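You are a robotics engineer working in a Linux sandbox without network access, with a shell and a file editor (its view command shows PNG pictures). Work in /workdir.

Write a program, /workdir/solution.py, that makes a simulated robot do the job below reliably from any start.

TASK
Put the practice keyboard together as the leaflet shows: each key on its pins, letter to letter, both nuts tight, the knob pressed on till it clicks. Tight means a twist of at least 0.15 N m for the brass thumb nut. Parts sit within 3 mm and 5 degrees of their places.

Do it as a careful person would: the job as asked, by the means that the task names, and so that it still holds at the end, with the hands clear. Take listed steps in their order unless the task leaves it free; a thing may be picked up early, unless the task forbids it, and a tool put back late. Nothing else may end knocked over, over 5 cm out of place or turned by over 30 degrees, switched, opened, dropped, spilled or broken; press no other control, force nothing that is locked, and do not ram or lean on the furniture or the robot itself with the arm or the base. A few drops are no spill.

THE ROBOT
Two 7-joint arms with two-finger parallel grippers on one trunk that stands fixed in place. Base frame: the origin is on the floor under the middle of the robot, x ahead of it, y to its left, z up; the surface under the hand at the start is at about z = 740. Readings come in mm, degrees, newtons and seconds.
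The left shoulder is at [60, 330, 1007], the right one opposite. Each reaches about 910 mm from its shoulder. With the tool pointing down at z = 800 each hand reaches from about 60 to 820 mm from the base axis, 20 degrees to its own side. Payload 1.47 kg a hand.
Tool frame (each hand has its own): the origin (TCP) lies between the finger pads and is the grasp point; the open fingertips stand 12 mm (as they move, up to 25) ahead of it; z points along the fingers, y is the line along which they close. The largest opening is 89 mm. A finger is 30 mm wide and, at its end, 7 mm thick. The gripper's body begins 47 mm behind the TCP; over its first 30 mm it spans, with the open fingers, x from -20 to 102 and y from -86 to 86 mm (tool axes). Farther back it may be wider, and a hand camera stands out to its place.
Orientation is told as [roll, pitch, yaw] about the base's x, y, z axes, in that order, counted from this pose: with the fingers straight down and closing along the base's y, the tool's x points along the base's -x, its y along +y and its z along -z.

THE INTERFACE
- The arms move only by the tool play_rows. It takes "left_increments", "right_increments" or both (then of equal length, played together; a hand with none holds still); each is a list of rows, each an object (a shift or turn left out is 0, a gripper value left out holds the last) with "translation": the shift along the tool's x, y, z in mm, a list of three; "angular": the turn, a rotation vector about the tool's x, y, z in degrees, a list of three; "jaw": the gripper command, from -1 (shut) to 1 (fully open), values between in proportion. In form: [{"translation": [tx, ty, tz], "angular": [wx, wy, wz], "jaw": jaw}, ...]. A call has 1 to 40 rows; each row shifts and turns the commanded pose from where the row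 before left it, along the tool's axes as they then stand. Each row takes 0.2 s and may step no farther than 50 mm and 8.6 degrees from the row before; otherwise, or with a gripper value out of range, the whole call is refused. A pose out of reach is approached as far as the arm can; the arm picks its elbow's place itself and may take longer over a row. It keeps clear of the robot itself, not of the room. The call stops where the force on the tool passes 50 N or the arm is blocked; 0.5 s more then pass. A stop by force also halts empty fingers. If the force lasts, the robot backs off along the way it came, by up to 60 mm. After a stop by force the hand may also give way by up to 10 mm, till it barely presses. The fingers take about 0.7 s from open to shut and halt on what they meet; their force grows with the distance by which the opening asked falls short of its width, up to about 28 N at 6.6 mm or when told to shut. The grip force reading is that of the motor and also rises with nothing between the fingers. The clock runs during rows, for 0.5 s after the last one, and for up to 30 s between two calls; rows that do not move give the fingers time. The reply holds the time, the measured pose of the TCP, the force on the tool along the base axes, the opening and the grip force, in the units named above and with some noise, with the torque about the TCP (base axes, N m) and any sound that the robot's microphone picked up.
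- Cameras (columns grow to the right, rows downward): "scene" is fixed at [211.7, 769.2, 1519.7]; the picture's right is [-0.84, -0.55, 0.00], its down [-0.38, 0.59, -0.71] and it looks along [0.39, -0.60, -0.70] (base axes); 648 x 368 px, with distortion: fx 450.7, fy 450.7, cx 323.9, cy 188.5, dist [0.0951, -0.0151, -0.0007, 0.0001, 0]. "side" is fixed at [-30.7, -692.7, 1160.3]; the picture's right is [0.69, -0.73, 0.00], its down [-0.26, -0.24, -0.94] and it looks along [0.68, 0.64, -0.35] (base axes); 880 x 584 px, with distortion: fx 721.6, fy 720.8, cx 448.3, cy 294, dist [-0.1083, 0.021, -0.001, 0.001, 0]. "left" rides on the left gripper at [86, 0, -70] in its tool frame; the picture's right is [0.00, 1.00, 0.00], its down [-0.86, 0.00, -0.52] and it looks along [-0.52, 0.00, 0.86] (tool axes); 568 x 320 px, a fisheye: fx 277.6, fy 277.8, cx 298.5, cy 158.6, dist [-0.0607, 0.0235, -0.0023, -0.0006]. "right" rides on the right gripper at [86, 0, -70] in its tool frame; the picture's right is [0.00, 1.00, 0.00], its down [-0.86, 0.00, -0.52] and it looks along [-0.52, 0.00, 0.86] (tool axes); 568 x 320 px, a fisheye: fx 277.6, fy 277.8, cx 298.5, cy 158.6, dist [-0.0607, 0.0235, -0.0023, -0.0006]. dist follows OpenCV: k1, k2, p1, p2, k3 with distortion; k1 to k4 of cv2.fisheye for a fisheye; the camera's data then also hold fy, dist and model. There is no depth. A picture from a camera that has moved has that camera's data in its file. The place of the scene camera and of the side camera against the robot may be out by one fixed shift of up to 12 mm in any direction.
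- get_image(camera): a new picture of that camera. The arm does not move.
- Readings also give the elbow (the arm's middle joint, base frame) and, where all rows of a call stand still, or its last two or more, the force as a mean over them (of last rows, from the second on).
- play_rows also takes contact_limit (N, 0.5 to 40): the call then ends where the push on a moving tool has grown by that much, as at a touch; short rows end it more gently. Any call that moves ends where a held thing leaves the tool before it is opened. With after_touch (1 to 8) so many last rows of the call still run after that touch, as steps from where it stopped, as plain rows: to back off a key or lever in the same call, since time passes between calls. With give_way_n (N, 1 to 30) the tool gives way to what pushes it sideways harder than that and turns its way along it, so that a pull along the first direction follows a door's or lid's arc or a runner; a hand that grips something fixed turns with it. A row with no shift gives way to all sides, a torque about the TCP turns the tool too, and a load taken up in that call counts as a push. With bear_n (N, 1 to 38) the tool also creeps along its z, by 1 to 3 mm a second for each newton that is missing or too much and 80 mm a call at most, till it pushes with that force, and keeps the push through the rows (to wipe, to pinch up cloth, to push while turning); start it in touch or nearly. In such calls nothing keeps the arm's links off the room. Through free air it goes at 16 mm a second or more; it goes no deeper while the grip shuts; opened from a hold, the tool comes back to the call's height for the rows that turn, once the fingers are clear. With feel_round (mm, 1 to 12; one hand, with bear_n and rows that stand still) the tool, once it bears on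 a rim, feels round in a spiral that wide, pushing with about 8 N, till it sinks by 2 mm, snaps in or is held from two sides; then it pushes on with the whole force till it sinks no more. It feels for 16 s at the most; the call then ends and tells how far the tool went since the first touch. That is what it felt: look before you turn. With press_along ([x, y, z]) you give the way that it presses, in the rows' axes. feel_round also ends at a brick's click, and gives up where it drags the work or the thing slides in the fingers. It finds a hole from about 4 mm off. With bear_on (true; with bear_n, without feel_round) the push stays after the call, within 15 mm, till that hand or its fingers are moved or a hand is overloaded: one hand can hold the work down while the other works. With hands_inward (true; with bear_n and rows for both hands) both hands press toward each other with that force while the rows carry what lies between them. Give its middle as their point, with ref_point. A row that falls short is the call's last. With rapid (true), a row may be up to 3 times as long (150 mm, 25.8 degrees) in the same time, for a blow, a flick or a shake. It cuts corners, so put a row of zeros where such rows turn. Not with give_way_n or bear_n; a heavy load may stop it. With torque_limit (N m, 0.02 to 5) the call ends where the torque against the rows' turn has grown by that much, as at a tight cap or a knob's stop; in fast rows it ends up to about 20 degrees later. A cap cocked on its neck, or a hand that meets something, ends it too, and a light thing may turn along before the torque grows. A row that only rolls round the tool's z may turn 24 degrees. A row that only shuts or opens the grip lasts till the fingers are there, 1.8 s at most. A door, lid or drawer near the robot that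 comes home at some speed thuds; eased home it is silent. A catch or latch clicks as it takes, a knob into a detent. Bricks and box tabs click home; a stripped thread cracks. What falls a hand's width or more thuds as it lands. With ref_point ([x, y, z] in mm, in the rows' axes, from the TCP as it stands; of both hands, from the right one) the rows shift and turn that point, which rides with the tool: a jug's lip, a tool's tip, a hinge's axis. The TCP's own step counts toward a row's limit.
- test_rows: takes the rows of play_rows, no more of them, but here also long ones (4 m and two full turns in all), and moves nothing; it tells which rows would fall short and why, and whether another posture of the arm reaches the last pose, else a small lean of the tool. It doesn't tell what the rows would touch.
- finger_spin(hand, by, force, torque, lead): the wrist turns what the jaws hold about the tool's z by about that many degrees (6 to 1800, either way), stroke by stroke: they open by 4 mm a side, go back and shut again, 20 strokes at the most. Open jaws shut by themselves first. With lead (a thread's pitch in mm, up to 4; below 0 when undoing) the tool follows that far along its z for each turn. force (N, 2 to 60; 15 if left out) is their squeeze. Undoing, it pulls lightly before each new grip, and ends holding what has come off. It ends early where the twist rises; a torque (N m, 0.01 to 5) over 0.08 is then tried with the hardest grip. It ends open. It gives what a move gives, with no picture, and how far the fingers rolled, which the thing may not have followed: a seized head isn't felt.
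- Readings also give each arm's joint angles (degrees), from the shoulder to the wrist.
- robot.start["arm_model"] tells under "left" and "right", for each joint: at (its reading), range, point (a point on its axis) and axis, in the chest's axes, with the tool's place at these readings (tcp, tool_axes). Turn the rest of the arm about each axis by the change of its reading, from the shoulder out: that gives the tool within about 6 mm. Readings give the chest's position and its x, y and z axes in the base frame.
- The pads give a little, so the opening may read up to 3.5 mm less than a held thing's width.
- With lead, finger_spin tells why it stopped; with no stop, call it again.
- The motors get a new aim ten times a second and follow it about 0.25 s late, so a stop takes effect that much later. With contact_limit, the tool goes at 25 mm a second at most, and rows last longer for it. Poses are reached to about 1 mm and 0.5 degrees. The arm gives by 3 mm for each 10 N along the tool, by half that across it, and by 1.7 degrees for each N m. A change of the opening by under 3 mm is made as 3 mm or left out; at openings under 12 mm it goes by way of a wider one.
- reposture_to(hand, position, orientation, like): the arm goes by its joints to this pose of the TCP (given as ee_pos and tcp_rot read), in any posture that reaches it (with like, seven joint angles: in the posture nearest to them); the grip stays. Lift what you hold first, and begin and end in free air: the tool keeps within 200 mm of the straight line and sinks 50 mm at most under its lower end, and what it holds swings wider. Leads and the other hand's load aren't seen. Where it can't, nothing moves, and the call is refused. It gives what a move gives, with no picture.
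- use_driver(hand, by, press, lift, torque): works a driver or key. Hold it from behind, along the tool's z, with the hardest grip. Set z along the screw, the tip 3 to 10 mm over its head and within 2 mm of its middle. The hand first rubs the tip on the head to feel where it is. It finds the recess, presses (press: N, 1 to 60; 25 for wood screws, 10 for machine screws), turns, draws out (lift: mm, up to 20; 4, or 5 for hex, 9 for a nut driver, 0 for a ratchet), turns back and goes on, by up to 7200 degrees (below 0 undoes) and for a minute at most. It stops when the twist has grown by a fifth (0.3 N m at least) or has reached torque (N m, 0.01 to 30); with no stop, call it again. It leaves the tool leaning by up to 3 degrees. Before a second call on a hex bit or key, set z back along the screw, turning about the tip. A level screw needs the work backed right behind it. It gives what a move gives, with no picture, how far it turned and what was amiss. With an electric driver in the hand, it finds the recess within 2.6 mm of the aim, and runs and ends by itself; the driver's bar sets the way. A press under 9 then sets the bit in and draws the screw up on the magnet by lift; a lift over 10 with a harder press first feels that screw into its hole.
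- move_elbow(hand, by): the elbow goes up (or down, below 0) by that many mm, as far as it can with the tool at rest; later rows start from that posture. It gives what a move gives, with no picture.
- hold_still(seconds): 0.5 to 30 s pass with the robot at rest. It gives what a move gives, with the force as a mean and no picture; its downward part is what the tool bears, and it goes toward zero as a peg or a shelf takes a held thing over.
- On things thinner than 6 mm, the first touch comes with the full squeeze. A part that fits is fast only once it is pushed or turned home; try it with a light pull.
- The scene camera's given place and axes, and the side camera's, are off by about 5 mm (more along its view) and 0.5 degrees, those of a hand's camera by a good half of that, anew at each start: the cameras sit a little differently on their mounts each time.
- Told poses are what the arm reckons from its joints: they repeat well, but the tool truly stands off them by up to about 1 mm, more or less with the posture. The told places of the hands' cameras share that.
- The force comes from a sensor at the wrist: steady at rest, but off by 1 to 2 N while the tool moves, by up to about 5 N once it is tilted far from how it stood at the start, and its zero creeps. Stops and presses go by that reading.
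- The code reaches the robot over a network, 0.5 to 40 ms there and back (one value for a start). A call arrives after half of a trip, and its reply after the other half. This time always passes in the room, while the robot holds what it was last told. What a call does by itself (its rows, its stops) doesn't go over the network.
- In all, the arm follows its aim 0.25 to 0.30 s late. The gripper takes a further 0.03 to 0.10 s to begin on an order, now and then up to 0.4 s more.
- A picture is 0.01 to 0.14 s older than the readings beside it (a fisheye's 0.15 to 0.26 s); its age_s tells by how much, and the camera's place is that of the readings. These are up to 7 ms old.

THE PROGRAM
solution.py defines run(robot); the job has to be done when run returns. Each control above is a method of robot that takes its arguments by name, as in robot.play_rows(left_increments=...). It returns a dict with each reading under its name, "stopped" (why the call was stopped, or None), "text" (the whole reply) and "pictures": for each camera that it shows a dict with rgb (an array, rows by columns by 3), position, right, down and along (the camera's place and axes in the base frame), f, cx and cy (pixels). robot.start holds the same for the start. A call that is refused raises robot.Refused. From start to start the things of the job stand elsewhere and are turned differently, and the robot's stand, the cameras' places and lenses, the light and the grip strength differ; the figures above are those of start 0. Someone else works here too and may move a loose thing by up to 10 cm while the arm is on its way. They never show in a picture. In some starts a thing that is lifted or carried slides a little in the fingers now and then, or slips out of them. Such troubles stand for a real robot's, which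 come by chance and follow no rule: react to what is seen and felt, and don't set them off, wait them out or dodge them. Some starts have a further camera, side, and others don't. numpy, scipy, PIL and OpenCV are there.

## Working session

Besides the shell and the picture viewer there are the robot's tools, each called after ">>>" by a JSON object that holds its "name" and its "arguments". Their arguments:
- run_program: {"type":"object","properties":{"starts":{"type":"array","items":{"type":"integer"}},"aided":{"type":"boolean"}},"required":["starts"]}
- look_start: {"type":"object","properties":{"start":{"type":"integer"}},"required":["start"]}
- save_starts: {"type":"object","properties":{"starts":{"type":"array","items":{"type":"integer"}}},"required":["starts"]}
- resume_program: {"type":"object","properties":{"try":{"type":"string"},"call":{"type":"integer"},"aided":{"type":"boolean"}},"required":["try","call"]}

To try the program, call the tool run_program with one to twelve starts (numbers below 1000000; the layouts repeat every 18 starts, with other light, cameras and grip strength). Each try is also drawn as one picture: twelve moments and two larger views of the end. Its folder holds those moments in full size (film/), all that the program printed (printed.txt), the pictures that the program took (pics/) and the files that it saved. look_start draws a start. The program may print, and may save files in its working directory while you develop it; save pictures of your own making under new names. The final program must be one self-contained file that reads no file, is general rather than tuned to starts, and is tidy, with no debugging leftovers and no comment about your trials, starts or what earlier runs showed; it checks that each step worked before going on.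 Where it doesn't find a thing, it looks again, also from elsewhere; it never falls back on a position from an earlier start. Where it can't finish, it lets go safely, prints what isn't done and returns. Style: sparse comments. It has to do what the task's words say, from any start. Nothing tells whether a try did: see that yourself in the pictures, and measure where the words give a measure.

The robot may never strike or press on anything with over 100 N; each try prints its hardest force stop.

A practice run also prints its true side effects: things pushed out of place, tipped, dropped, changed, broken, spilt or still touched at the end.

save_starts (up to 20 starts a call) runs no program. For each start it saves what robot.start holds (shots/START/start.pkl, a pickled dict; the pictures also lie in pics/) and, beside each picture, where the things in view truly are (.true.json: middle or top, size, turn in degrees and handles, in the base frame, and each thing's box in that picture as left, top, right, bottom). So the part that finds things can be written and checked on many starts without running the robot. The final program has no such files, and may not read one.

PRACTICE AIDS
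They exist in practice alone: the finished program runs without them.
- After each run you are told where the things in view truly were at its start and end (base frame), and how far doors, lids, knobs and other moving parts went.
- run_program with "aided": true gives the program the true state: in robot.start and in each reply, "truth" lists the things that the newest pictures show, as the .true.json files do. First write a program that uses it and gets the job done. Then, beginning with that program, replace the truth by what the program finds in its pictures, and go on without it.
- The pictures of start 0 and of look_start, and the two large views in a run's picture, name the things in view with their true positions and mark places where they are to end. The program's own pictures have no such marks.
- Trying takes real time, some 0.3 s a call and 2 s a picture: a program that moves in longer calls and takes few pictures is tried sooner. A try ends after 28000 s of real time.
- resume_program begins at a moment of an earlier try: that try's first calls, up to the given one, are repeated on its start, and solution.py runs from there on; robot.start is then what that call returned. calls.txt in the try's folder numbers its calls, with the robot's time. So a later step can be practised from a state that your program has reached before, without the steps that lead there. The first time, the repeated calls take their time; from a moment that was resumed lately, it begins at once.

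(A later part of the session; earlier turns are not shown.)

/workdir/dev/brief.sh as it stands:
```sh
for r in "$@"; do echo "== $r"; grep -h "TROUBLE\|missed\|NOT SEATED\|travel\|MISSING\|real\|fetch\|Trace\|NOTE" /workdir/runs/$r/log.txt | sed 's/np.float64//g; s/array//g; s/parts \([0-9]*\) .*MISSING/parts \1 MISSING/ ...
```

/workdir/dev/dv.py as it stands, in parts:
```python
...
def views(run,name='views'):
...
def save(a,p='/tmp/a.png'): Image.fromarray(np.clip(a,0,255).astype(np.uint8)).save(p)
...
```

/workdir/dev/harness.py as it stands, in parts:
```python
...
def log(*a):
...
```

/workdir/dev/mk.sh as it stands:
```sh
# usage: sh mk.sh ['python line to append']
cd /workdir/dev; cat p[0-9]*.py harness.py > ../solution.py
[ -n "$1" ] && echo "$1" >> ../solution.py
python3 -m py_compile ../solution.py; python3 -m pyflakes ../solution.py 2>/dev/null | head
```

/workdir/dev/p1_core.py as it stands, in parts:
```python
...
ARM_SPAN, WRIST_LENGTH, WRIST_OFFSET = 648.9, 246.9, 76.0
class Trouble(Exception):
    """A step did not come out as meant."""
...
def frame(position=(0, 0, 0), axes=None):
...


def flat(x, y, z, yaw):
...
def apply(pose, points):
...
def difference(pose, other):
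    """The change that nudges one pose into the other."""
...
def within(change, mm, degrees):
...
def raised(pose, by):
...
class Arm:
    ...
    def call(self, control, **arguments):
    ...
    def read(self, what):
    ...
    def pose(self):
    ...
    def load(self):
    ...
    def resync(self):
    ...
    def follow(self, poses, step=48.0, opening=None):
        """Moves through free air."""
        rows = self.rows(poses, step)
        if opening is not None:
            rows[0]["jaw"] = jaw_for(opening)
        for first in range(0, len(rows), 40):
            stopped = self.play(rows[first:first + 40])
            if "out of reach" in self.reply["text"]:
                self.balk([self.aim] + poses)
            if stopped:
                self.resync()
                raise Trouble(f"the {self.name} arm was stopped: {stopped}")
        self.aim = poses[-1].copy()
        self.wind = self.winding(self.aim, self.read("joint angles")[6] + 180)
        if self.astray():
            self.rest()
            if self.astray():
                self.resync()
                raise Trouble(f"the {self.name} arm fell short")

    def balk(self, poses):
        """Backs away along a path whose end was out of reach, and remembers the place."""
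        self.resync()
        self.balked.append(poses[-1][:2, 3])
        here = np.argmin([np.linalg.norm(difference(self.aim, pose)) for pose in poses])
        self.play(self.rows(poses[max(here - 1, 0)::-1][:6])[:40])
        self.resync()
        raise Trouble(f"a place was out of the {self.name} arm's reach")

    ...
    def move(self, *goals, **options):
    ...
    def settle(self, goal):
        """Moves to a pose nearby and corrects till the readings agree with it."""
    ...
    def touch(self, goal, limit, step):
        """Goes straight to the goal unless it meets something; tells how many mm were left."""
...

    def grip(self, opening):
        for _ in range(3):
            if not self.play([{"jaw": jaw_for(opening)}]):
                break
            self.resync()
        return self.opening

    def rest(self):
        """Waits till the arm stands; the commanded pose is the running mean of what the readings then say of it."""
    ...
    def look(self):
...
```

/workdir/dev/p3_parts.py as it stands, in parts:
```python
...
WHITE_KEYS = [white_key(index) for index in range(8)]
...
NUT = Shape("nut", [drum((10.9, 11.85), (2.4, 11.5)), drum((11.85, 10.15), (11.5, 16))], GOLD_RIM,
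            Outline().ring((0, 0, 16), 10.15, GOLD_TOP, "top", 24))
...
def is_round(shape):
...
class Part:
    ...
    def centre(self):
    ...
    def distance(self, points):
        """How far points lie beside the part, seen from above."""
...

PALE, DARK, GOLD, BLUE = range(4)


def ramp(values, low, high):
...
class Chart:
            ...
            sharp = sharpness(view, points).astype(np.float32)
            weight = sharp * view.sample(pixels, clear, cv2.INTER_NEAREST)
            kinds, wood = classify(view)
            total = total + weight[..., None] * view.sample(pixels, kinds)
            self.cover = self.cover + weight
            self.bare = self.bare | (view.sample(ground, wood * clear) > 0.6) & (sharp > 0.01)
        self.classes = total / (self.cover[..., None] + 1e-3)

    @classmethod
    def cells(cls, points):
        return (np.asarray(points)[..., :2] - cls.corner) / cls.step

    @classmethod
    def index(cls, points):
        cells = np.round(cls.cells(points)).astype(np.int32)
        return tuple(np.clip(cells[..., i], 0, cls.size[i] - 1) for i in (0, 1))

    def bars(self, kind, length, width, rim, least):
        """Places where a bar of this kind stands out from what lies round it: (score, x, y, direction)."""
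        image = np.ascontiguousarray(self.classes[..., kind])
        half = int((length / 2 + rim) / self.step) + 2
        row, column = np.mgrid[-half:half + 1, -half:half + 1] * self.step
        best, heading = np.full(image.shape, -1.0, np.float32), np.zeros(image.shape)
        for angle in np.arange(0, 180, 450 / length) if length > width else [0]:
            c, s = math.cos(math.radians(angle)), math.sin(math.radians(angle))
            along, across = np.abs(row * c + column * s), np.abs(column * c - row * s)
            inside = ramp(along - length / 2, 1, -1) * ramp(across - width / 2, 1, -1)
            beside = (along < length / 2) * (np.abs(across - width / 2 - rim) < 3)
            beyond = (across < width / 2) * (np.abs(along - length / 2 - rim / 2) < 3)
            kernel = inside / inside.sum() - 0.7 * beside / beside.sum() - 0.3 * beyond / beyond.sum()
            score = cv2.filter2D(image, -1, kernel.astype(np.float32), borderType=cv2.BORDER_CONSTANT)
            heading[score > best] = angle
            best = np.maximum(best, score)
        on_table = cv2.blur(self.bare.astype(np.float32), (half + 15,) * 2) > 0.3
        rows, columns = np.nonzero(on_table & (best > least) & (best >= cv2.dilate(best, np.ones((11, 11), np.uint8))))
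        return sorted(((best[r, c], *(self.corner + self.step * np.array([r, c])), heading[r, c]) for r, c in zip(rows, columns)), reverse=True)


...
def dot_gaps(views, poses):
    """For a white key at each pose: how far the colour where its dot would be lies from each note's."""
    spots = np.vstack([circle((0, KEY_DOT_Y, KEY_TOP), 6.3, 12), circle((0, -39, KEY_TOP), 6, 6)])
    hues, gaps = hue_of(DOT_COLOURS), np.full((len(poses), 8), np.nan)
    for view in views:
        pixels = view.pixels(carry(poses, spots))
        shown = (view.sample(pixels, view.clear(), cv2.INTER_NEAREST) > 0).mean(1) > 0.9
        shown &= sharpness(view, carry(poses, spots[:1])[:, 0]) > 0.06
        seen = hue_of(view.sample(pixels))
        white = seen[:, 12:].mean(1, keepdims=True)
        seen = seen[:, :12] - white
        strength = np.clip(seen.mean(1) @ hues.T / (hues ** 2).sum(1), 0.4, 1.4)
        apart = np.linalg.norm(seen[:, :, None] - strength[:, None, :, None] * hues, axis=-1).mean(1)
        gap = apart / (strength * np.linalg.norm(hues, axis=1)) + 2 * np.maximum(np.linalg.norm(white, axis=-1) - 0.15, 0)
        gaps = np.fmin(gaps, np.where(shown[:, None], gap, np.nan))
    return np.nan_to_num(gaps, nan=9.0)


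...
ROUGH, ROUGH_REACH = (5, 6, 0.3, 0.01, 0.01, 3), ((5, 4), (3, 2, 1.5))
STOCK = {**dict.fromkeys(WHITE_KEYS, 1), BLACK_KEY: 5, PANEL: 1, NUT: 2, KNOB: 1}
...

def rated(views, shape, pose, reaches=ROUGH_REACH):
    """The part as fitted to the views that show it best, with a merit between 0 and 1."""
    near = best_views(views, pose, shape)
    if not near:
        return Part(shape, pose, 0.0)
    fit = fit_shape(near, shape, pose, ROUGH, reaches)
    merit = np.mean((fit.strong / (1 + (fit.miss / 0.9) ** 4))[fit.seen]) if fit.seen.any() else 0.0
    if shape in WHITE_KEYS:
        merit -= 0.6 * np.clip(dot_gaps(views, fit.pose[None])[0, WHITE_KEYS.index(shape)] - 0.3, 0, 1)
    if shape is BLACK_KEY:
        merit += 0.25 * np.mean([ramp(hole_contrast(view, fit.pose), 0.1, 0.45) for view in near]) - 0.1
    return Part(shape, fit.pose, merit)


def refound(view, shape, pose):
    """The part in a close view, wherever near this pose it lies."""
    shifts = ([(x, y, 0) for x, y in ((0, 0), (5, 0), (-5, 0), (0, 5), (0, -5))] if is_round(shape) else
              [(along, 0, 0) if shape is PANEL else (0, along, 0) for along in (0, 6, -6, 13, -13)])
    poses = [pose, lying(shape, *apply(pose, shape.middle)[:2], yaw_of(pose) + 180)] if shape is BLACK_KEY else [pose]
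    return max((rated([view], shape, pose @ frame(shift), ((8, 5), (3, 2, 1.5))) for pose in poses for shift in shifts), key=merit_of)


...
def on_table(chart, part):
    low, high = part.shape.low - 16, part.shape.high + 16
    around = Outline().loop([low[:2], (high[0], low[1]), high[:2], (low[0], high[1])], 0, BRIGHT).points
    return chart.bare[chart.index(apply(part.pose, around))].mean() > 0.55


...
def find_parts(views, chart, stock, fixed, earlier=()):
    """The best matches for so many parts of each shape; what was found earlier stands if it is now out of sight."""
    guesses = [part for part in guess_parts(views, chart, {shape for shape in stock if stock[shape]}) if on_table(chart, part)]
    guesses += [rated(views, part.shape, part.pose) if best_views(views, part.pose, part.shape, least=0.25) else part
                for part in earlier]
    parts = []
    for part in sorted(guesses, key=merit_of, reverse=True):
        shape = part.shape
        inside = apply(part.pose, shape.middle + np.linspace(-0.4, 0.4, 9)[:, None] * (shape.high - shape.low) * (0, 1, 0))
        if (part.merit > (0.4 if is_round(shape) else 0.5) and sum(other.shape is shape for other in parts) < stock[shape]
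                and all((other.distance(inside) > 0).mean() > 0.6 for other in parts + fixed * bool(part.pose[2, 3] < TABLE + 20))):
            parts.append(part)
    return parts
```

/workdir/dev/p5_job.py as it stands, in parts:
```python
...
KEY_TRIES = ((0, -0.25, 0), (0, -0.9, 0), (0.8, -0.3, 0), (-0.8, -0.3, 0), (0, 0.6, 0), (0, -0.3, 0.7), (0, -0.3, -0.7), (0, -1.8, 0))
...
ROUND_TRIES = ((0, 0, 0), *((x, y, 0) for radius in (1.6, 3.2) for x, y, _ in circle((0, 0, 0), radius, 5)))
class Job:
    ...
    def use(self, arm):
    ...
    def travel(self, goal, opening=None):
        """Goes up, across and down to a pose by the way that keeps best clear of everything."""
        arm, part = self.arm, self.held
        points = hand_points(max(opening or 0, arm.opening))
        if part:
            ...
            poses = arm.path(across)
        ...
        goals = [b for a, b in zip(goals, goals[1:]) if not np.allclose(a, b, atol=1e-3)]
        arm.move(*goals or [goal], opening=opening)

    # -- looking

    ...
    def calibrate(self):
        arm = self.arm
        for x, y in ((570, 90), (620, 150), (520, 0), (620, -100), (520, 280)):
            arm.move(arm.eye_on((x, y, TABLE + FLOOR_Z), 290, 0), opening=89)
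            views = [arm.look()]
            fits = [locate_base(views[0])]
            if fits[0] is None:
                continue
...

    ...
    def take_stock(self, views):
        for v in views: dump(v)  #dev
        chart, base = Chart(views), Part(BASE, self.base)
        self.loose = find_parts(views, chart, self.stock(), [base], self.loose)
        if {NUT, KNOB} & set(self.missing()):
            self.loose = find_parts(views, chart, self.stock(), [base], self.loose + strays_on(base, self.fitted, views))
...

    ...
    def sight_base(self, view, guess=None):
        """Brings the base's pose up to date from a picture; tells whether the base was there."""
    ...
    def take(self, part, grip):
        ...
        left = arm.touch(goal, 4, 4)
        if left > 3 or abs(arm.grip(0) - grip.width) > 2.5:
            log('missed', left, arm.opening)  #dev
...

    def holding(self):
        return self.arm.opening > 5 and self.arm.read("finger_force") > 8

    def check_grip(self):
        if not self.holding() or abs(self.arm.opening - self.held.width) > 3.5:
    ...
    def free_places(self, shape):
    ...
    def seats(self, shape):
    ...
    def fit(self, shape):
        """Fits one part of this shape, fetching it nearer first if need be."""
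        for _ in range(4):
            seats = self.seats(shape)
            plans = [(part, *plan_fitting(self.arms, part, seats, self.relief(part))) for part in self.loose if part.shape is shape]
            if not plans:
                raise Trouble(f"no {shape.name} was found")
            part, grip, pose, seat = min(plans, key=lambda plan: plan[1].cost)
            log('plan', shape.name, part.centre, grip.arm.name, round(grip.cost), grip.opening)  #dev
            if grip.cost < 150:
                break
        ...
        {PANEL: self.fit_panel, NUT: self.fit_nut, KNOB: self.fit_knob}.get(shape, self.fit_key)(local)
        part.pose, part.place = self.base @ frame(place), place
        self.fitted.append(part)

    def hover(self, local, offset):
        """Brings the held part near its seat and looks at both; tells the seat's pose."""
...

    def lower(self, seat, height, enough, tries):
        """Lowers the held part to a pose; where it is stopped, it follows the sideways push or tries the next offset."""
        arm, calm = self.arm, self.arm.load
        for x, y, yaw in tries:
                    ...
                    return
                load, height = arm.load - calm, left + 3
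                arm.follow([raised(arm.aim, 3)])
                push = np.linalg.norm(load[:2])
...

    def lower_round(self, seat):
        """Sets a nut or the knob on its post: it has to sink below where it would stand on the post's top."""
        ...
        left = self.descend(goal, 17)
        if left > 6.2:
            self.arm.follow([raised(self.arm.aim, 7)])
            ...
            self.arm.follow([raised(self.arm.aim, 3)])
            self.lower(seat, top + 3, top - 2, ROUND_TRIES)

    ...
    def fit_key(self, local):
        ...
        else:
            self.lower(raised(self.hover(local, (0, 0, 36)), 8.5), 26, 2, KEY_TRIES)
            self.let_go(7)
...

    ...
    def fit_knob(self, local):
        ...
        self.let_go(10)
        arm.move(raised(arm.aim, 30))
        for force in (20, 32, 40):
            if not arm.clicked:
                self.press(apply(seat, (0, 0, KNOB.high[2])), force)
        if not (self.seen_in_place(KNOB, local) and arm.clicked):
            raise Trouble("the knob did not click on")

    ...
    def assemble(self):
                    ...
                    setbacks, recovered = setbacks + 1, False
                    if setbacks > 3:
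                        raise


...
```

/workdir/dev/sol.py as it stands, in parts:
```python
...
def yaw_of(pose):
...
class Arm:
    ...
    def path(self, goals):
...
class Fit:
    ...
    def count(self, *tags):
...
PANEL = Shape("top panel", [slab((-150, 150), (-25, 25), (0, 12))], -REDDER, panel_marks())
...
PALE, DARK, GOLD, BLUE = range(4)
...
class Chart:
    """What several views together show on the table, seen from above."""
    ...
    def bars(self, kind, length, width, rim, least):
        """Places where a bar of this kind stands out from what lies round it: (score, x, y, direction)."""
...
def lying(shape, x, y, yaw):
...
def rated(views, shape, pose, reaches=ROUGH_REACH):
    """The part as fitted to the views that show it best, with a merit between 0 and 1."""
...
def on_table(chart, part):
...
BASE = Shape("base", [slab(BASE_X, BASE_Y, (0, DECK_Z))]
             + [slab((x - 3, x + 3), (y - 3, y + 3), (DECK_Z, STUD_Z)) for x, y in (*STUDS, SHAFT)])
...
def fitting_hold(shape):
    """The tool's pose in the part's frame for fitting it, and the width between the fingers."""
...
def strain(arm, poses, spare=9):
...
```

```bash
cd /workdir/runs; f(){ sed 's/np.float64//g; s/array//g' $1/log.txt | awk -v a=$2 -v b=$3 '{n=substr($1,2)+0} n>=a && n<=b' | grep -v "checkpoint\|base \[0. 0." | cut -c1-200; echo; }; f 013_start12 450 680
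```

```text
[451 678] view 63 left
[451 678] base [0.17 0.17 0.6  0.   0.   0.01] 279 70 0 0.94 [0.06 0.05 0.02]
[451 678] seated high C [ 0.2   0.79 -0.34  0.45 -0.   -0.39] 1.4 146 0.99 dot 23
[451 678] plan top panel [767.99 176.53 745.27] left 70 66
[454 683] view 64 left
[454 683] take top panel ((0.99), ([ 0.29,  1.14,  0.41,  0.  , -0.  , -0.08]))
[457 687] gripped 0.0 50.2 [-0.03  0.17  0.65 -0.3   0.   -0.01]
[459 690] TROUBLE the left arm was stopped: stopped in row 4 (left hand): the held thing left the tool; the commanded pose is now the measured one [764.9 216.5 853.9]
[464 698] view 65 left
[467 700] view 66 left
[470 704] view 67 left
[470 704] parts 3 knob[730. 457.]0.96 nut[416. -69.]0.78 nut[ 824. -214.]0.78 top panel[770. 177.]0.77 
[470 704] plan top panel [769.85 177.28 745.4 ] left 47 58
[473 711] view 68 left
[473 711] take top panel ((0.98), ([ 1.11,  0.92,  0.33, -0.  ,  0.  , -0.06]))
[476 715] gripped 0.0 50.2 [ 0.23  0.3  -0.31 -0.1   0.2   0.04]
[480 720] view 69 left
[480 720] held [ 0.08 -0.04  0.16 -0.09  0.13  0.14] 144 0.92 dot 0 50.2
[480 720] base [-0.02  0.74  0.71 -0.    0.    0.15] 129 33 0 0.87 [0.1  0.14 0.04]
[486 728] down 0.5 [ 0.14 -0.09 -0.53 -0.    0.    0.34] [ 0.1   0.1  -1.    0.04  0.   -0.02]
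[491 734] view 70 left
[491 734] base [-0.26 -0.24  0.1  -0.    0.   -0.14] 304 70 0 0.96 [0.04 0.03 0.02]
[491 734] seated top panel [-0.19 -1.18 -0.19  0.36  0.19 -0.18] 1.9 178 0.64 dot 0
[491 734] plan nut [415.59 -68.7  748.89] left 10 39.7
[494 738] view 71 left
[494 738] take nut ((0.92), ([-0.39, -0.8 ,  0.06,  0.  ,  0.  ,  0.26])) ((0.58), ([-2.06, -0.5 , -0.06, -0.  , -0.  ,  0.82]))
[497 742] gripped 0.0 24.1 [ 0.09 -0.1  -0.25  0.    0.1   0.03]
[501 747] view 72 left
[501 747] held [ 0.29 -0.27 -0.1   0.   -0.01  0.  ] 19 0.49 dot 0 24.1
[501 747] base [ 0.22 -0.51  0.08 -0.    0.    0.1 ] 231 35 0 0.92 [0.12 0.06 0.03]
[501 747] stud [-1.41 -0.7 ] 18 0.6
[506 752] down 6.3 [-0.17 -0.29 -6.25  0.1  -0.1  -0.21] [ 0.1   0.7   0.5   0.03 -0.04  0.01]
[512 757] down 8.3 [ 0.14 -0.66 -8.25  0.1  -0.   -0.21] [ 0.    0.4   0.2  -0.03  0.01 -0.01]
[518 762] down 7.4 [ 0.27 -0.03 -7.35  0.1  -0.   -0.21] [-0.1   0.1   0.3  -0.04 -0.01 -0.01]
[524 767] down 6.8 [ 1.43 -0.29 -6.75  0.2   0.3  -0.21] [-0.1  -2.2  -2.1   0.01 -0.01 -0.01]
[530 772] down 6.8 [ 0.47 -0.27 -6.75 -0.1   0.   -0.1 ] [ 0.2   0.3  -1.   -0.03  0.03 -0.02]
[534 776] down 8.6 [ 0.25 -1.27 -8.55 -0.1  -0.2  -0.11] [ 1.   -0.4  -1.6  -0.07  0.   -0.03]
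[540 780] down 10.3 [ -0.2    0.2  -10.25   0.2    0.1   -0.01] [ 0.2   0.   -0.5   0.    0.   -0.02]
[546 785] down 9.6 [-0.66  0.89 -9.55  0.2   0.1  -0.11] [-0.1   0.4  -0.1  -0.01  0.01  0.  ]
[552 790] down 10.9 [  0.31   0.88 -10.85   0.1    0.1   -0.01] [-0.1   0.1  -0.5   0.    0.   -0.02]
[557 794] down 11.9 [ -0.07   0.09 -11.85   0.1    0.1   -0.01] [ 0.5   0.1   0.3   0.    0.02 -0.01]
[563 800] down 11.6 [ -0.23  -0.13 -11.55   0.1    0.1   -0.01] [ 0.1   0.2   0.2  -0.02  0.01 -0.01]
[569 805] down 11.7 [ -0.13  -0.29 -11.65   0.1    0.2   -0.01] [-0.1   0.1   0.4  -0.01  0.01 -0.01]
[575 810] down 11.8 [  0.03  -0.37 -11.75   0.1    0.2   -0.01] [-0.1   0.1   0.2  -0.01  0.01  0.  ]
[578 813] down 11.9 [ -0.2   -0.04 -11.85   0.1    0.2   -0.01] [ 0.1   0.    0.2   0.    0.01 -0.01]
[579 814] TROUBLE the nut did not go down [690.2  50.5 835.5]
[582 822] laid 6.651838560590703 23.1
[587 828] view 73 left
[590 831] view 74 left
[593 835] view 75 left
[593 835] parts 3 knob[730. 457.]0.96 nut[651. -24.]0.87 nut[ 824. -213.]0.80 
[593 835] plan nut [650.71 -23.73 749.2 ] left 3 39.7
[596 840] view 76 left
[596 840] take nut ((0.92), ([-0.19,  0.28, -0.12,  0.  ,  0.  ,  0.19])) ((0.6), ([-2.27,  0.32,  0.03, -0.  , -0.  ,  0.22]))
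[599 844] gripped 0.0 23.1 [-0.38 -0.45  0.78 -0.1  -0.    0.  ]
[603 848] view 77 left
[603 848] held [ 0.37 -0.15  0.02 -0.   -0.01  0.  ] 18 0.5 dot 0 23.1
[603 848] base [ 0.7  -0.64  0.14 -0.    0.   -0.13] 87 0 0 0.97 [0.24 0.11 0.11]
[603 848] base [ 0.7  -0.65  0.13 -0.    0.   -0.13] 87 0 0 0.97 [0.24 0.11 0.11]
[603 848] base [ 1.15  0.01  0.    0.   -0.   -0.71] 75 0 111 0.9 [0.08 0.04 0.04]
[603 848] stud [-1.08 -0.03] 28 0.9333333333333333
[608 853] down 5.8 [-1.01 -0.19 -5.78  0.2  -0.5   0.09] [ 3.5  -1.2  -2.4  -0.04 -0.08 -0.01]
[609 922] spun [ 0.33 -0.56 -4.78 -0.11  0.09 10.19] 35.6 None [':', '1090.0', 'strokes:', '7']
[610 990] spun [ 0.26 -0.69 -2.48 -0.36 -0.77 -8.91] 35.6 None [':', '1060.0', 'strokes:', '7']
[611 1009] spun [  -0.15   -0.69   -2.78    0.63   -0.44 -175.71] 35.6 the twist at the wrist rose to the torque asked for [':', '10.0', 'strokes:', '2']
[616 1018] view 78 left
[616 1018] base [-0.71 -0.81  0.18 -0.    0.    0.54] 63 0 0 1.0 [0.31 0.08 0.12]
[616 1018] base [-0.72 -0.82  0.17 -0.    0.    0.54] 63 0 0 1.0 [0.31 0.08 0.12]
[616 1018] base [-0.03 -0.43  0.    0.    0.   -0.25] 51 0 112 0.91 [0.09 0.04 0.04]
[616 1018] seated nut [ 0.14 -0.12 -0.27 -0.    0.   -0.  ] 0.3 44 0.71 dot 0
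[616 1018] plan nut [ 823.54 -213.43  749.3 ] left 1019 39.7
[616 1018] fetch nut right 42 [-4.82 -1.29 30.76] (-165.0, ([  4.14, -15.45])) [650. -24. 740.] 30
[620 1031] view 79 right
[620 1031] take nut ((0.7), ([ 0.9 , -0.23,  0.01,  0.  , -0.  ,  0.34])) ((0.6), ([ 0.7 , -0.32,  0.03, -0.  ,  0.  ,  0.07]))
[623 1035] gripped 0.0 23.8 [ 0.56  1.23  0.44 -0.05 -0.1   0.17]
[626 1041] laid 5.20548233601039 23.1
[628 1043] plan nut [650.  -24.  749.2] left 32 39.7
[632 1057] view 80 left
[632 1057] take nut ((0.98), ([ 2.61, -1.55, -0.07, -0.  ,  0.  ,  0.1 ])) ((0.54), ([ 0.47, -1.85, -0.02,  0.  , -0.  , -0.29]))
[635 1061] gripped 0.0 24.1 [ 0.23  0.06  1.52  0.    0.2  -0.  ]
[639 1068] view 81 left
[639 1068] held [ 0.29 -0.4  -0.18  0.   -0.01  0.  ] 35 0.9 dot 0 24.1
[639 1068] base [-0.43  0.76 -0.16 -0.   -0.    0.39] 226 61 0 0.96 [0.17 0.07 0.03]
[639 1068] stud [-0.25 -0.5 ] 24 0.8
[641 1070] down 5.3 [-0.24 -0.01 -5.33 -0.    0.2   0.03] [ 0.3   0.    0.5  -0.06  0.03 -0.01]
[642 1131] spun [  -0.85   -0.24   -2.33    0.45   -1.4  -139.46] 35.6 None [':', '1120.0', 'strokes:', '7']
[643 1191] spun [  0.38  -0.5    1.67   0.47  -1.23 -59.06] 35.6 None [':', '980.0', 'strokes:', '6']
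[644 1213] spun [  -0.56   -0.53    1.47    1.09   -0.54 -149.07] 36.3 the twist at the wrist rose to the torque asked for [':', '63.0', 'strokes:', '3']
[649 1220] view 82 left
[649 1220] base [-0.02 -0.95 -0.01  0.   -0.    0.19] 0 15 0 1.0 [3.   0.6  0.29]
[649 1220] base [-0.02 -0.95 -0.01  0.   -0.    0.19] 0 15 0 1.0 [3.   0.6  0.29]
[649 1220] base [-0.77 -0.19  0.    0.    0.   -0.02] 0 0 114 0.88 [0.17 0.05 0.04]
[649 1220] seated nut [ 0.55 -0.34 -1.23 -0.    0.   -0.  ] 1.4 49 0.79 dot 0
[649 1220] plan knob [730.01 457.22 748.92] left 6 39.6
[652 1223] view 83 left
[652 1223] take knob ((0.59), ([ 1.46, -0.67, -0.03, -0.  ,  0.  , -0.05])) ((0.98), ([-0.47, -0.56, -0.07,  0.  ,  0.  , -0.56]))
[655 1227] gripped 0.0 24.1 [-0.14  0.03  0.25 -0.2  -0.2   0.02]
[659 1232] view 84 left
[659 1232] held [-0.36 -0.39  0.12 -0.   -0.   -0.  ] 30 0.79 dot 0 24.1
[659 1232] base [-0.36 -0.39  0.04  0.    0.    0.57] 118 70 0 0.96 [0.09 0.05 0.03]
[661 1235] down 0.6 [ 0.12 -0.38 -0.65 -0.1  -0.1  -0.03] [ 0.1   0.    0.7  -0.02  0.03 -0.03]
[662 1237] pushed False [ 0.05 -0.5  -0.65 -0.1  -0.1  -0.03] [ 0.3   0.2   0.5  -0.03  0.03 -0.04]
[667 1245] pressed 20 True [-0.58 -0.46  0.54 -0.1   0.   -0.03] [ 0.3   0.4   0.2  -0.04  0.06 -0.03]
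[672 1249] view 85 left
[672 1249] base [ 0.21 -0.26 -0.08 -0.    0.   -0.19] 210 70 0 0.95 [0.08 0.05 0.03]
[672 1249] seated knob [-0.45 -0.25  0.04  0.    0.   -0.  ] 0.5 67 0.99 dot 0
[673 1252] real 3520.5750603675842 cpu 55.035994325
```

```bash
cd /workdir/runs; f(){ sed 's/np.float64//g; s/array//g' $1/log.txt | awk -v a=$2 -v b=$3 '{n=substr($1,2)+0} n>=a && n<=b' | grep -v "checkpoint\|base \[0. 0." | cut -c1-200; echo; }; f 013_start11 50 76; sed -n '54,60p' 013_start11/mycalls.txt | cut -c1-330;  sed -n '456,460p' 013_start12/mycalls.txt | cut -c1-330; f 013_start9 375 440 | grep -v "base \[\|view"
```

```text
[50 63] view 15 right
[50 63] parts 12 black key[365. -61.]1.03 black key[ 464. -239.]1.02 black key[351. 220.]1.02 G[477. 386.]0.99 D[ 403. -108.]0.99 E[509. 551.]0.98 A[ 576. -125.]0.98 high C[678. 289.]0.98 F[ 732. -248
[50 63] plan black key [ 464.25 -239.35  753.22] right 12 27.5
[53 81] view 16 right
[53 81] take black key ((0.97), ([ 0.08, -0.04,  0.06,  0.  , -0.  , -0.17]))
[56 85] gripped 0.0 11.9 [-0.17 -0.31  0.51  0.3  -0.   -0.22]
[57 86] TROUBLE the black key slipped [ 459.3 -228.7  790.6]
[60 92] laid 3.2744872644510687 11.9
[65 97] view 17 right
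[68 100] view 18 right
[71 104] view 19 right
[71 104] parts 3 black key[351. 220.]1.02 G[477. 386.]0.99 D[ 402. -108.]0.99 E[509. 551.]0.98 high C[678. 289.]0.98 black key[ 729. -180.]0.97 F[ 732. -247.]0.97 A[ 575. -125.]0.96 black key[626. 468
[71 104] plan black key [ 471.31 -238.29  752.89] right 11 27.5
[74 116] view 20 right
[74 116] take black key ((1.01), ([-0.22, -0.1 ,  0.16,  0.  , -0.  , -0.13]))

54 82.4 play_rows {'right_increments': 2} [459.6, -228.8, 797.6] [-0.3, 0.0, -67.0] [0.1, 0.3, 0.3] [-0.03, -0.01, 0.02] 27.9 0.0 [37.0, 7.6, -22.3, 140.3, 5.1, 33.1, -102.5] [141.0, -294.0, 1291.0] 
55 83.9 play_rows {'right_increments': 5, 'contact_limit': 4} [459.5, -229.0, 778.3] [-0.3, 0.0, -67.0] [-0.1, -0.1, 0.2] [0.01, -0.03, 0.01] 27.9 0.1 [36.2, 10.8, -21.3, 140.7, 7.7, 29.8, -104.4] [154.0, -285.1, 1286.0] 
56 85.1 play_rows {'right_increments': 1} [459.4, -229.0, 778.4] [-0.3, 0.0, -67.0] [-0.3, 0.2, 0.6] [-0.07, -0.03, 0.0] 11.9 27.9 [36.2, 10.7, -21.3, 140.7, 7.7, 29.8, -104.4] [154.0, -285.1, 1286.0] 
57 86.0 play_rows {'right_increments': 2} [459.3, -228.7, 790.6] [-0.3, 0.0, -67.0] [0.0, -0.1, 0.1] [0.02, -0.01, 0.0] 11.9 1.9 [36.5, 8.7, -21.7, 140.6, 5.9, 31.8, -103.1] [145.9, -290.9, 1289.1] 
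58 87.0 hold_still {'seconds': 0.5}  
59 89.1 play_rows {'right_increments': 6} [465.3, -228.8, 794.6] [0.3, -0.1, -60.3] [-0.5, 0.0, -0.4] [0.01, -0.08, 0.01] 11.9 28.2 [35.4, 8.6, -20.9, 139.8, 5.8, 32.0, -109.9] [145.9, -291.9, 1288.9] 
60 91.7 play_rows {'right_increments': 10, 'contact_limit': 2} [465.3, -228.1, 778.9] [0.3, -0.1, -60.3] [-0.3, 0.0, 0.3] [-0.01, -0.06, 0.01] 11.9 28.1 [34.8, 11.2, -20.0, 140.0, 7.8, 29.3, -111.3] [156.9, -284.9, 1285.1] stopped in row 10 (right hand): the force on the tool changed by as much as was asked; the commanded pose n
456 685.6 play_rows {'left_increments': 4, 'contact_limit': 4} [764.3, 216.7, 764.3] [0.3, 0.0, 93.4] [0.1, 0.1, 0.0] [0.0, 0.01, -0.02] 66.0 0.1 [-157.9, -72.9, 144.4, 41.6, 35.6, 73.1, -88.3] [343.0, 247.9, 1051.9] 
457 687.3 play_rows {'left_increments': 1} [764.3, 216.7, 764.2] [0.3, 0.0, 93.4] [0.2, 0.1, 0.0] [0.02, -0.04, -0.02] 50.2 27.0 [-157.9, -72.9, 144.4, 41.6, 35.6, 73.1, -88.4] [343.0, 247.9, 1051.9] 
458 688.3 play_rows {'left_increments': 2} [764.5, 216.6, 776.5] [0.3, -0.1, 93.4] [0.2, 0.2, -1.1] [0.02, 0.03, -0.02] 50.2 27.3 [-157.9, -72.0, 143.9, 41.3, 35.5, 74.3, -88.2] [342.1, 249.0, 1056.9] 
459 689.8 play_rows {'left_increments': 10} [764.9, 216.5, 853.9] [-1.0, 0.3, 93.4] [0.1, 0.2, 0.0] [-0.01, 0.01, -0.01] 0.0 16.8 [-157.5, -66.0, 141.6, 40.2, 35.4, 80.2, -88.1] [334.9, 251.1, 1087.8] stopped in row 4 (left hand): the held thing left the tool; the commanded pose is now the measured one
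460 690.8 hold_still {'seconds': 0.5}  
[376 573] take nut ((0.58), ([-0.02, -0.39, -0.06, -0.  , -0.  ,  0.21])) ((0.46), ([-2.14, -0.2 ,  0.06,  0.  , -0.  , -0.03]))
[379 577] gripped 0.0 23.1 [ 0.4  -0.28 -0.59 -0.   -0.   -0.31]
[383 582] held [ 0.47 -0.47 -1.05  0.   -0.01  0.  ] 25 0.68 dot 0 23.1
[383 582] stud [-1.33 -0.48] 25 0.8333333333333334
[388 587] down 5.9 [-0.36 -0.59 -5.91  0.3  -0.1  -0.  ] [ 0.8  -0.6   0.    0.1   0.06 -0.01]
[389 648] spun [ -1.98  -0.46  -3.41  -0.88   0.07 -49.71] 35.6 None [':', '1210.0', 'strokes:', '7']
[390 722] spun [ -1.83  -1.02  -0.71   0.37   1.23 135.09] 35.6 the twist at the wrist rose to the torque asked for [':', '953.0', 'strokes:', '8']
[395 730] seated nut [ 0.21  0.16 -0.71  0.    0.    0.  ] 0.8 46 0.74 dot 0
[395 730] plan nut [ 794.99 -296.29  749.06] left 1038 39.7
[395 730] fetch nut right 52 [-2.52  0.   29.44] (180.0, ([-0., -8.])) [ 578. -120.  740.] 30
[398 738] take nut ((0.9), ([ 1.42, -0.81, -0.14,  0.  ,  0.  ,  0.16])) ((0.58), ([ 1.26, -0.86, -0.07, -0.  ,  0.  , -0.54]))
[401 742] gripped 0.0 23.8 [-0.12  0.4   0.26 -0.01  0.    0.07]
[404 748] laid 2.8278485898254067 23.8
[406 750] plan nut [ 578.  -120.   749.2] left 32 39.7
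[410 760] take nut ((0.87), ([ 0.46, -0.96, -0.05,  0.  ,  0.  , -0.06])) ((0.53), ([-1.52, -0.84,  0.01, -0.  ,  0.  ,  0.34]))
[413 764] gripped 0.0 23.8 [-0.95  0.71 -1.15  0.   -0.3   0.24]
[417 769] held [ 0.33  0.06  0.19  0.01 -0.01 -0.  ] 27 0.69 dot 0 23.8
[417 769] stud [-1.03 -0.88] 21 0.7241379310344828
[422 775] down 6.2 [-0.25 -0.02 -6.15 -0.   -0.1  -0.28] [ 1.   -0.1  -1.7   0.04  0.01 -0.01]
[423 843] spun [ 0.6  -0.1  -5.65  0.29  0.67 30.42] 35.6 None [':', '1110.0', 'strokes:', '7']
[424 911] spun [ 0.71 -0.49 -3.16 -0.8   0.05 30.82] 35.6 None [':', '1080.0', 'strokes:', '7']
[425 930] spun [   0.52   -0.54   -2.95   -0.68   -0.53 -139.97] 35.6 the twist at the wrist rose to the torque asked for [':', '1.0', 'strokes:', '2']
[430 937] seated nut [-0.03 -2.29  0.33  0.    0.   -0.  ] 2.3 54 0.84 dot 0
[430 937] plan knob [425.21 401.57 748.82] left 9 39.6
[433 941] take knob ((0.58), ([ 0.96,  0.27, -0.05,  0.  ,  0.  , -0.08])) ((0.93), ([-0.9 ,  0.4 , -0.03, -0.  ,  0.  ,  0.43]))
[436 945] gripped 0.0 23.8 [ 0.19 -0.65  0.38 -0.2  -0.1  -0.07]
[440 950] held [-0.3  -0.22 -0.18  0.   -0.01 -0.  ] 33 0.89 dot 0 23.8
```

```bash
cd /workdir/dev; cat > /tmp/p.py <<'E'
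import sys; sys.path.insert(0,'/workdir/dev')
from dv import *
V=views('013_start14'); vs=V[60:63]
ch=Chart(vs)
print(ch.bars(BLUE,296,46,8,0.2)[:5]); print(ch.bars(PALE,220,8,10,0.2)[:5])
p=rated(vs,PANEL,lying(PANEL,719,101,101)); print(p.merit,p.centre,yaw_of(p.pose),on_table(ch,p))
save(np.hstack([ch.classes[...,[0,2,3]]*255, np.dstack([ch.bare]*3)*255]))
E
python3 /tmp/p.py
```

```text
[(np.float32(0.46282995), np.float64(628.0), np.float64(-6.0), np.float64(174.83108108108107)), (np.float32(0.4194386), np.float64(584.0), np.float64(2.0), np.float64(4.5608108108108105)), (np.float32(0.4108828), np.float64(530.0), np.float64(2.0), np.float64(0.0)), (np.float32(0.41085362), np.float64(548.0), np.float64(2.0), np.float64(0.0)), (np.float32(0.41085362), np.float64(546.0), np.float64(2.0), np.float64(0.0))]
[(np.float32(0.67340076), np.float64(794.0), np.float64(-26.0), np.float64(104.31818181818181)), (np.float32(0.6178682), np.float64(492.0), np.float64(124.0), np.float64(92.04545454545455)), (np.float32(0.5405987), np.float64(920.0), np.float64(-148.0), np.float64(165.6818181818182)), (np.float32(0.5185726), np.float64(756.0), np.float64(-402.0), np.float64(151.36363636363637)), (np.float32(0.4733178), np.float64(732.0), np.float64(-368.0), np.float64(175.9090909090909))]
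0.7812179605864993 [719.07 100.35 745.64] 101.42225483838348 True
```

View /tmp/a.png

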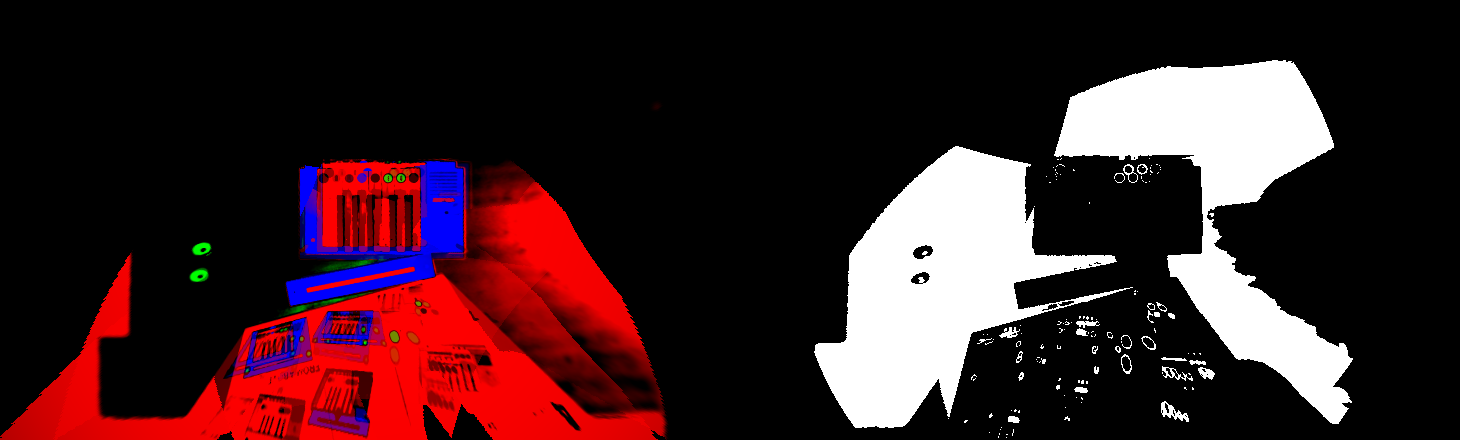

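```bash
cd /workdir/dev; python3 - <<'E'
def rep(f, *pairs):
    s=open(f).read()
    for a,b in pairs:
        assert s.count(a)==1,(f,a,s.count(a))
        s=s.replace(a,b)
    open(f,'w').write(s)
rep('p3_parts.py',
("def rated(views, shape, pose, reaches=ROUGH_REACH):\n    \"\"\"The part as fitted to the views that show it best, with a merit between 0 and 1.\"\"\"",
 "def rated(views, shape, pose, reaches=ROUGH_REACH, known=False):\n    \"\"\"The part as fitted to the views that show it best, with a merit; a known white key need not show its dot.\"\"\""),
("        merit -= 0.6 * np.clip(dot_gaps(views, fit.pose[None])[0, WHITE_KEYS.index(shape)] - 0.3, 0, 1)\n",
 "        gap = dot_gaps(views, fit.pose[None])[0, WHITE_KEYS.index(shape)]\n        merit -= 0.1 if known and gap == UNSEEN else 0.6 * np.clip(gap - 0.3, 0, 1)\n"),
("    return np.nan_to_num(gaps, nan=9.0)","    return np.nan_to_num(gaps, nan=UNSEEN)"),
("PALE, DARK, GOLD, BLUE = range(4)\n","PALE, DARK, GOLD, BLUE = range(4)\nUNSEEN = 9.0\n"),
("rated([view], shape, pose @ frame(shift), ((8, 5), (3, 2, 1.5))) for","rated([view], shape, pose @ frame(shift), ((8, 5), (3, 2, 1.5)), True) for"),
("rated(views, part.shape, part.pose) if best_views","rated(views, part.shape, part.pose, known=True) if best_views"),
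("    @classmethod\n    def cells(", """    def clear_off(self, part):
        covered = part.distance(self.points) < 3
        self.classes[covered], self.bare = 0, self.bare | covered

    @classmethod
    def cells("""),
("(half + 15,) * 2) > 0.3","(half + 15,) * 2) > 0.25"),
("    return chart.bare[chart.index(apply(part.pose, around))].mean() > 0.55",
 "    return chart.bare[chart.index(apply(part.pose, around))].mean() > (0.3 if part.merit > 0.75 else 0.55)"),
)
rep('p1_core.py',
('''            if "out of reach" in self.reply["text"]:
                self.balk([self.aim] + poses)''','''            if self.hindered():
                self.balk([self.aim] + poses)'''),
('''            if "out of reach" in self.reply["text"]:
                self.balk([start, goal])''','''            if self.hindered():
                self.balk([start, goal])'''),
('''    def balk(self, poses):
        """Backs away along a path whose end was out of reach, and remembers the place."""''','''    def hindered(self):
        return "out of reach" in self.reply["text"] or "leant on" in self.reply["text"]

    def balk(self, poses):
        """Backs away along a path whose end the arm could not get to, and remembers the place."""'''),
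('''    def grip(self, opening):''','''    def lift_elbow(self):
        """Brings an elbow that has swung out to a side back up, clear of what stands round the table."""
        line = self.aim[:3, 3] - WRIST_LENGTH * self.aim[:3, 2] - self.shoulder
        line /= np.linalg.norm(line)
        out = self.read("elbow") - self.shoulder
        out -= (out @ line) * line
        top = np.linalg.norm(out) * np.linalg.norm(line[:2])
        if out[2] < 0.87 * top and top - out[2] > 10:
            before = (self.pose, self.read("elbow"), self.read("joint angles"))  #dev
            try:
                self.call("move_elbow", hand=self.name, by=float(top - out[2]))
            except self.robot.Refused as e:
                log('NOTE elbow refused', e)  #dev
                return
            log('elbow', round(top - out[2]), before[1], self.read("elbow"), before[2][6], self.read("joint angles")[6], difference(before[0], self.pose), self.reply['stopped'])  #dev
            self.resync()

    def grip(self, opening):'''),
)
rep('p5_job.py',
("        arm.move(*goals or [goal], opening=opening)\n","        arm.move(*goals or [goal], opening=opening)\n        arm.lift_elbow()\n"),
("""        chart, base = Chart(views), Part(BASE, self.base)
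""","""        chart, base = Chart(views), Part(BASE, self.base)
        chart.clear_off(base)
"""),
("        if left > 3 or abs(arm.grip(0) - grip.width) > 2.5:","        if left > 3 or not within(difference(goal, arm.pose), 4, 2) or abs(arm.grip(0) - grip.width) > 2.5:"),
("""    def holding(self):
        return""","""    def holding(self):
        if self.arm.opening > 5 and self.arm.read("finger_force") < 8:
            self.arm.rest()
        return"""),
("        for _ in range(4):\n            seats = self.seats(shape)","        for attempt in range(4):\n            seats = self.seats(shape)"),
("            if grip.cost < 150:","            if grip.cost < 150 * (1 + attempt):"),
("""        \"\"\"Fits one part of this shape, fetching it nearer first if need be.\"\"\"
""","""        \"\"\"Fits one part of this shape, fetching it nearer first if need be.\"\"\"
        for part, place in itertools.product(self.loose, self.free_places(shape)):
            if is_round(shape) and is_round(part.shape) and math.dist(part.centre[:2], apply(self.base, place)[:2]) < 8:
                self.loose.remove(part)
                return self.finish(shape, place)
"""),
("""        part.pose, part.place = self.base @ frame(place), place
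        self.fitted.append(part)
""","""        self.note(shape, place)

    def note(self, shape, place):
        part = Part(shape, self.base @ frame(place))
        part.place = place
        self.fitted.append(part)

    def finish(self, shape, place):
        \"\"\"Goes on with a nut or the knob that already stands on its post.\"\"\"
        hold = fitting_hold(shape)[0]
        options = itertools.product(self.arms, (flat(*place, 90 + yaw) for yaw in (-30, 0, 30)))
        arm, local = min(options, key=lambda option: strain(option[0], self.base @ option[1] @ hold) + 20 * option[0].parked)
        self.use(arm)
        self.travel(raised(self.base @ local @ hold, 45), 40)
        self.sight_base(arm.look())
        self.focus = apply(self.base, place)
        if shape is NUT:
            arm.settle(raised(self.base @ local @ hold, 26))
            if arm.touch(raised(arm.aim, -22), 3, 3) > 3:
                arm.follow([raised(arm.aim, 25)])
                raise Trouble("the fingers missed the nut")
            self.tighten(local)
        else:
            self.click_on(local, self.base @ local)
        self.note(shape, place)
"""),
("""    def lower(self, seat, height, enough, tries):
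        \"\"\"Lowers the held part to a pose; where it is stopped, it follows the sideways push or tries the next offset.\"\"\"
""","""    def lower(self, seat, height, enough, tries, drop=None):
        \"\"\"Lowers the held part to a pose, or by a drop below any earlier stop; it follows a sideways push or tries offsets.\"\"\"
"""),
("""                    return
                load, height""","""                    return
                if drop:
                    enough = max(enough, left - drop)
                load, height"""),
("        if left > 6.2:","        if left > 6.4:"),
("            self.lower(seat, top + 3, top - 2, ROUND_TRIES)","            self.lower(seat, top + 3, top - 1.4, ROUND_TRIES, 1.4)"),
("8.5), 26, 2, KEY_TRIES)","8.5), 26, 4, KEY_TRIES)"),
("""        arm = self.arm
        seat = self.hover(local, (0, 0, 27))
        self.lower_round(seat)
        goal = seat @ self.held.hold  #dev
        self.held = None
        for _ in range(4):""","""        self.lower_round(self.hover(local, (0, 0, 27)))
        self.held = None
        self.tighten(local)

    def tighten(self, local):
        arm = self.arm
        goal = self.base @ local @ fitting_hold(NUT)[0]  #dev
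        for _ in range(4):"""),
("""        arm.move(raised(arm.aim, 30))
        for force in (20, 32, 40):""","""        arm.move(raised(arm.aim, 30))
        self.click_on(local, seat)

    def click_on(self, local, seat):
        arm = self.arm
        for force in (20, 32, 40):"""),
("if setbacks > 3:","if setbacks > 4:"),
)
E
cat > /tmp/p.py <<'E'
import sys; sys.path.insert(0,'/workdir/dev')
from dv import *
import gzip
for run,ck,idx in (('013_start14',376,(60,63)),):
    V=views(run); vs=V[idx[0]:idx[1]]
    d=pickle.load(gzip.open(f'/workdir/runs/{run}/state_{ck}.pkl'))
    ch=Chart(vs); base=Part(BASE,d['base']); ch.clear_off(base)
    print([(p.shape.name,p.centre,round(p.merit,2)) for p in find_parts(vs,ch,{**dict.fromkeys(STOCK,0),PANEL:1,NUT:2},[base])])
E
python3 /tmp/p.py; cat t_find.py
```

```text
[('nut', array([ 659.08, -224.27,  749.16]), np.float64(0.9)), ('nut', array([ 712.27, -229.98,  749.13]), np.float64(0.82)), ('top panel', array([719.07, 100.35, 745.63]), np.float64(0.78))]
from dv import *
import time,pickle
BASES=pickle.load(open('/workdir/dev/bases.pkl','rb'))
def nm(n): return n.replace(' piano key','').replace('note ','').replace('brass thumb ','').replace(' key','').lower()
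def survey(r):
    V=views(r)
    if r[:3]=='006': return [V[i] for i in (4,5,6,7,12,13,14,15)]
    if r[:3] in('007','008'): return [V[i] for i in (4,5,6,7,8,13,14,15,16)]
    return views(r,'survey')
def check(parts,start,verbose=False):
    T=truth(start); out=[]; used=set()
    for t in T:
        c=[(np.linalg.norm(p.centre[:2]-t['centre'][:2]),i) for i,p in enumerate(parts) if nm(p.shape.name)==nm(t['name'])]
        if not c or min(c)[0]>10: out.append(f"MISS {t['name']} {t['centre']}"); continue
        d,i=min(c); used.add(i); p=parts[i]
        e=wrap(yaw_of(p.pose)-t['yaw'])
        if p.shape is NUT: e=0
        if p.shape is PANEL: e=wrap(2*e)/2
        if verbose or d>3 or abs(e)>2 or p.merit<.68: out.append(f"{p.shape.name} d{d:.1f} a{e:.1f} m{p.merit:.2f}")
    for i,p in enumerate(parts):
        if i not in used: out.append(f"{'' if p.shape is KNOB else 'EXTRA '}{p.shape.name} {p.centre[:2].round()} m{p.merit:.2f}")
    return out
if __name__=='__main__':
    ims=[]
    for r in sys.argv[1:]:
        V=survey(r); t=time.time(); ch=Chart(V); n=int(r.split('start')[1]); base=Part(BASE,flat(*BASES[n%18],740,-90))
        parts=find_parts(V,ch,STOCK,[base]); print(r,round(time.time()-t,1),*check(parts,n),sep=' | ')
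        print('   round',[f"{rated(V,NUT,p.pose).merit:.2f}/{rated(V,KNOB,p.pose).merit:.2f}" for p in parts if is_round(p.shape)],flush=True)
        c=ch.classes; im=c[...,0,None]*[255,255,255]+c[...,1,None]*[255,0,255]+c[...,2,None]*[255,200,0]+c[...,3,None]*[0,0,255]+ch.bare[...,None]*[70,50,30]
        room=room_on(ch.bare,ch.cover,parts+[base]); im[np.abs(room)<3]=(0,255,0); im[np.abs(room-30)<1]=(0,120,0)
        ims.append(im[::-1,::-1])
    save(tile(ims,2))
```

```bash
cd /workdir/dev; sed -i 's/-90))$/-90)); ch.clear_off(base)/' t_find.py; python3 t_find.py $(cd ../runs; ls -d 013_* 012_start{4,5,6,8,10}) | grep -v round; sh mk.sh
```

```text
012_start10 | 20.5 | knob [539. 351.] m0.76
012_start4 | 18.5 | knob [637. 585.] m0.97
012_start5 | 13.8 | MISS note e piano key [716.0, 536.0, 748.0] | knob [672. 450.] m0.89
012_start6 | 24.9 | G d1.2 a0.4 m0.60 | MISS black piano key [517.0, -159.0, 753.0] | top panel d0.6 a0.1 m0.67 | knob [496. 421.] m0.96
012_start8 | 19.1 | knob [795. 472.] m0.94
013_start11 | 24.1 | MISS low c piano key [688.0, 352.0, 748.0] | MISS note e piano key [510.0, 551.0, 748.0] | black key d6.4 a7.2 m0.66 | MISS black piano key [627.0, 467.0, 753.0] | knob [700. 407.] m0.91
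013_start12 | 17.2 | MISS black piano key [409.0, 338.0, 753.0] | MISS note d piano key [705.0, -148.0, 748.0] | MISS note f piano key [692.0, -15.0, 748.0] | MISS black piano key [538.0, -152.0, 753.0] | G d1.0 a0.2 m0.63 | MISS note a piano key [577.0, -65.0, 748.0] | black key d1.2 a0.2 m0.53 | B d1.5 a-0.2 m0.52 | high C d1.5 a-0.1 m0.64 | top panel d2.9 a-1.2 m0.59 | MISS brass thumb nut [415.0, -69.0, 748.0] | knob [730. 457.] m0.96 | EXTRA nut [651. -24.] m0.60
013_start13 | 14.5 | MISS black piano key [672.0, -135.0, 753.0] | MISS black piano key [633.0, -224.0, 753.0] | knob [821. 319.] m0.99
013_start14 | 41.2 | MISS low c piano key [607.0, 386.0, 748.0] | MISS black piano key [451.0, 434.0, 753.0] | MISS note d piano key [474.0, -203.0, 748.0] | MISS black piano key [378.0, 15.0, 753.0] | MISS note e piano key [377.0, 164.0, 748.0] | MISS note f piano key [795.0, -114.0, 748.0] | MISS black piano key [602.0, -64.0, 753.0] | MISS note g piano key [709.0, 376.0, 748.0] | MISS black piano key [436.0, 541.0, 753.0] | MISS note a piano key [473.0, -134.0, 748.0] | MISS black piano key [516.0, -308.0, 753.0] | MISS note b piano key [847.0, 471.0, 748.0] | MISS high c piano key [641.0, 512.0, 748.0] | MISS top panel [733.0, 105.0, 746.0] | EXTRA top panel [719. 100.] m0.75
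013_start15 | 24.2 | MISS black piano key [417.0, 70.0, 753.0] | MISS note d piano key [553.0, -106.0, 748.0] | black key d0.8 a-0.4 m0.61 | F d1.0 a0.6 m0.62 | black key d1.0 a-0.3 m0.67 | A d0.1 a0.2 m0.65 | MISS black piano key [717.0, -153.0, 753.0] | MISS top panel [731.0, 96.0, 746.0] | nut d0.1 a0.0 m0.61 | knob [840. 462.] m0.95
013_start16 | 14.0 | low C d1.5 a0.0 m0.64 | knob [523. 500.] m0.90
013_start17 | 18.9 | knob [659. 396.] m0.98
013_start9 | 17.1 | knob [425. 402.] m0.94
```

```bash
cd /workdir/dev; sed -i "s/    return views(r,'survey')/    return views(r,'survey')[:12]/" t_find.py; python3 t_find.py $(cd ../runs; ls -d 013_* 012_start{4,5,6,8,10}) | grep -v round; sh mk.sh
```

```text
012_start10 | 10.6 | knob [539. 351.] m0.76
012_start4 | 12.7 | knob [637. 585.] m0.97
012_start5 | 13.7 | knob [672. 450.] m0.88
012_start6 | 15.8 | knob [496. 421.] m0.95
012_start8 | 16.4 | knob [795. 472.] m0.94
013_start11 | 15.3 | knob [699. 406.] m0.92
013_start12 | 12.0 | knob [730. 457.] m0.96
013_start13 | 12.9 | knob [821. 319.] m0.99
013_start14 | 10.7 | knob [575. 606.] m0.93
013_start15 | 9.4 | knob [840. 462.] m0.95
013_start16 | 11.1 | low C d1.5 a0.0 m0.64 | knob [523. 500.] m0.90
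013_start17 | 9.5 | knob [659. 396.] m0.89
013_start9 | 12.8 | knob [425. 402.] m0.94
```

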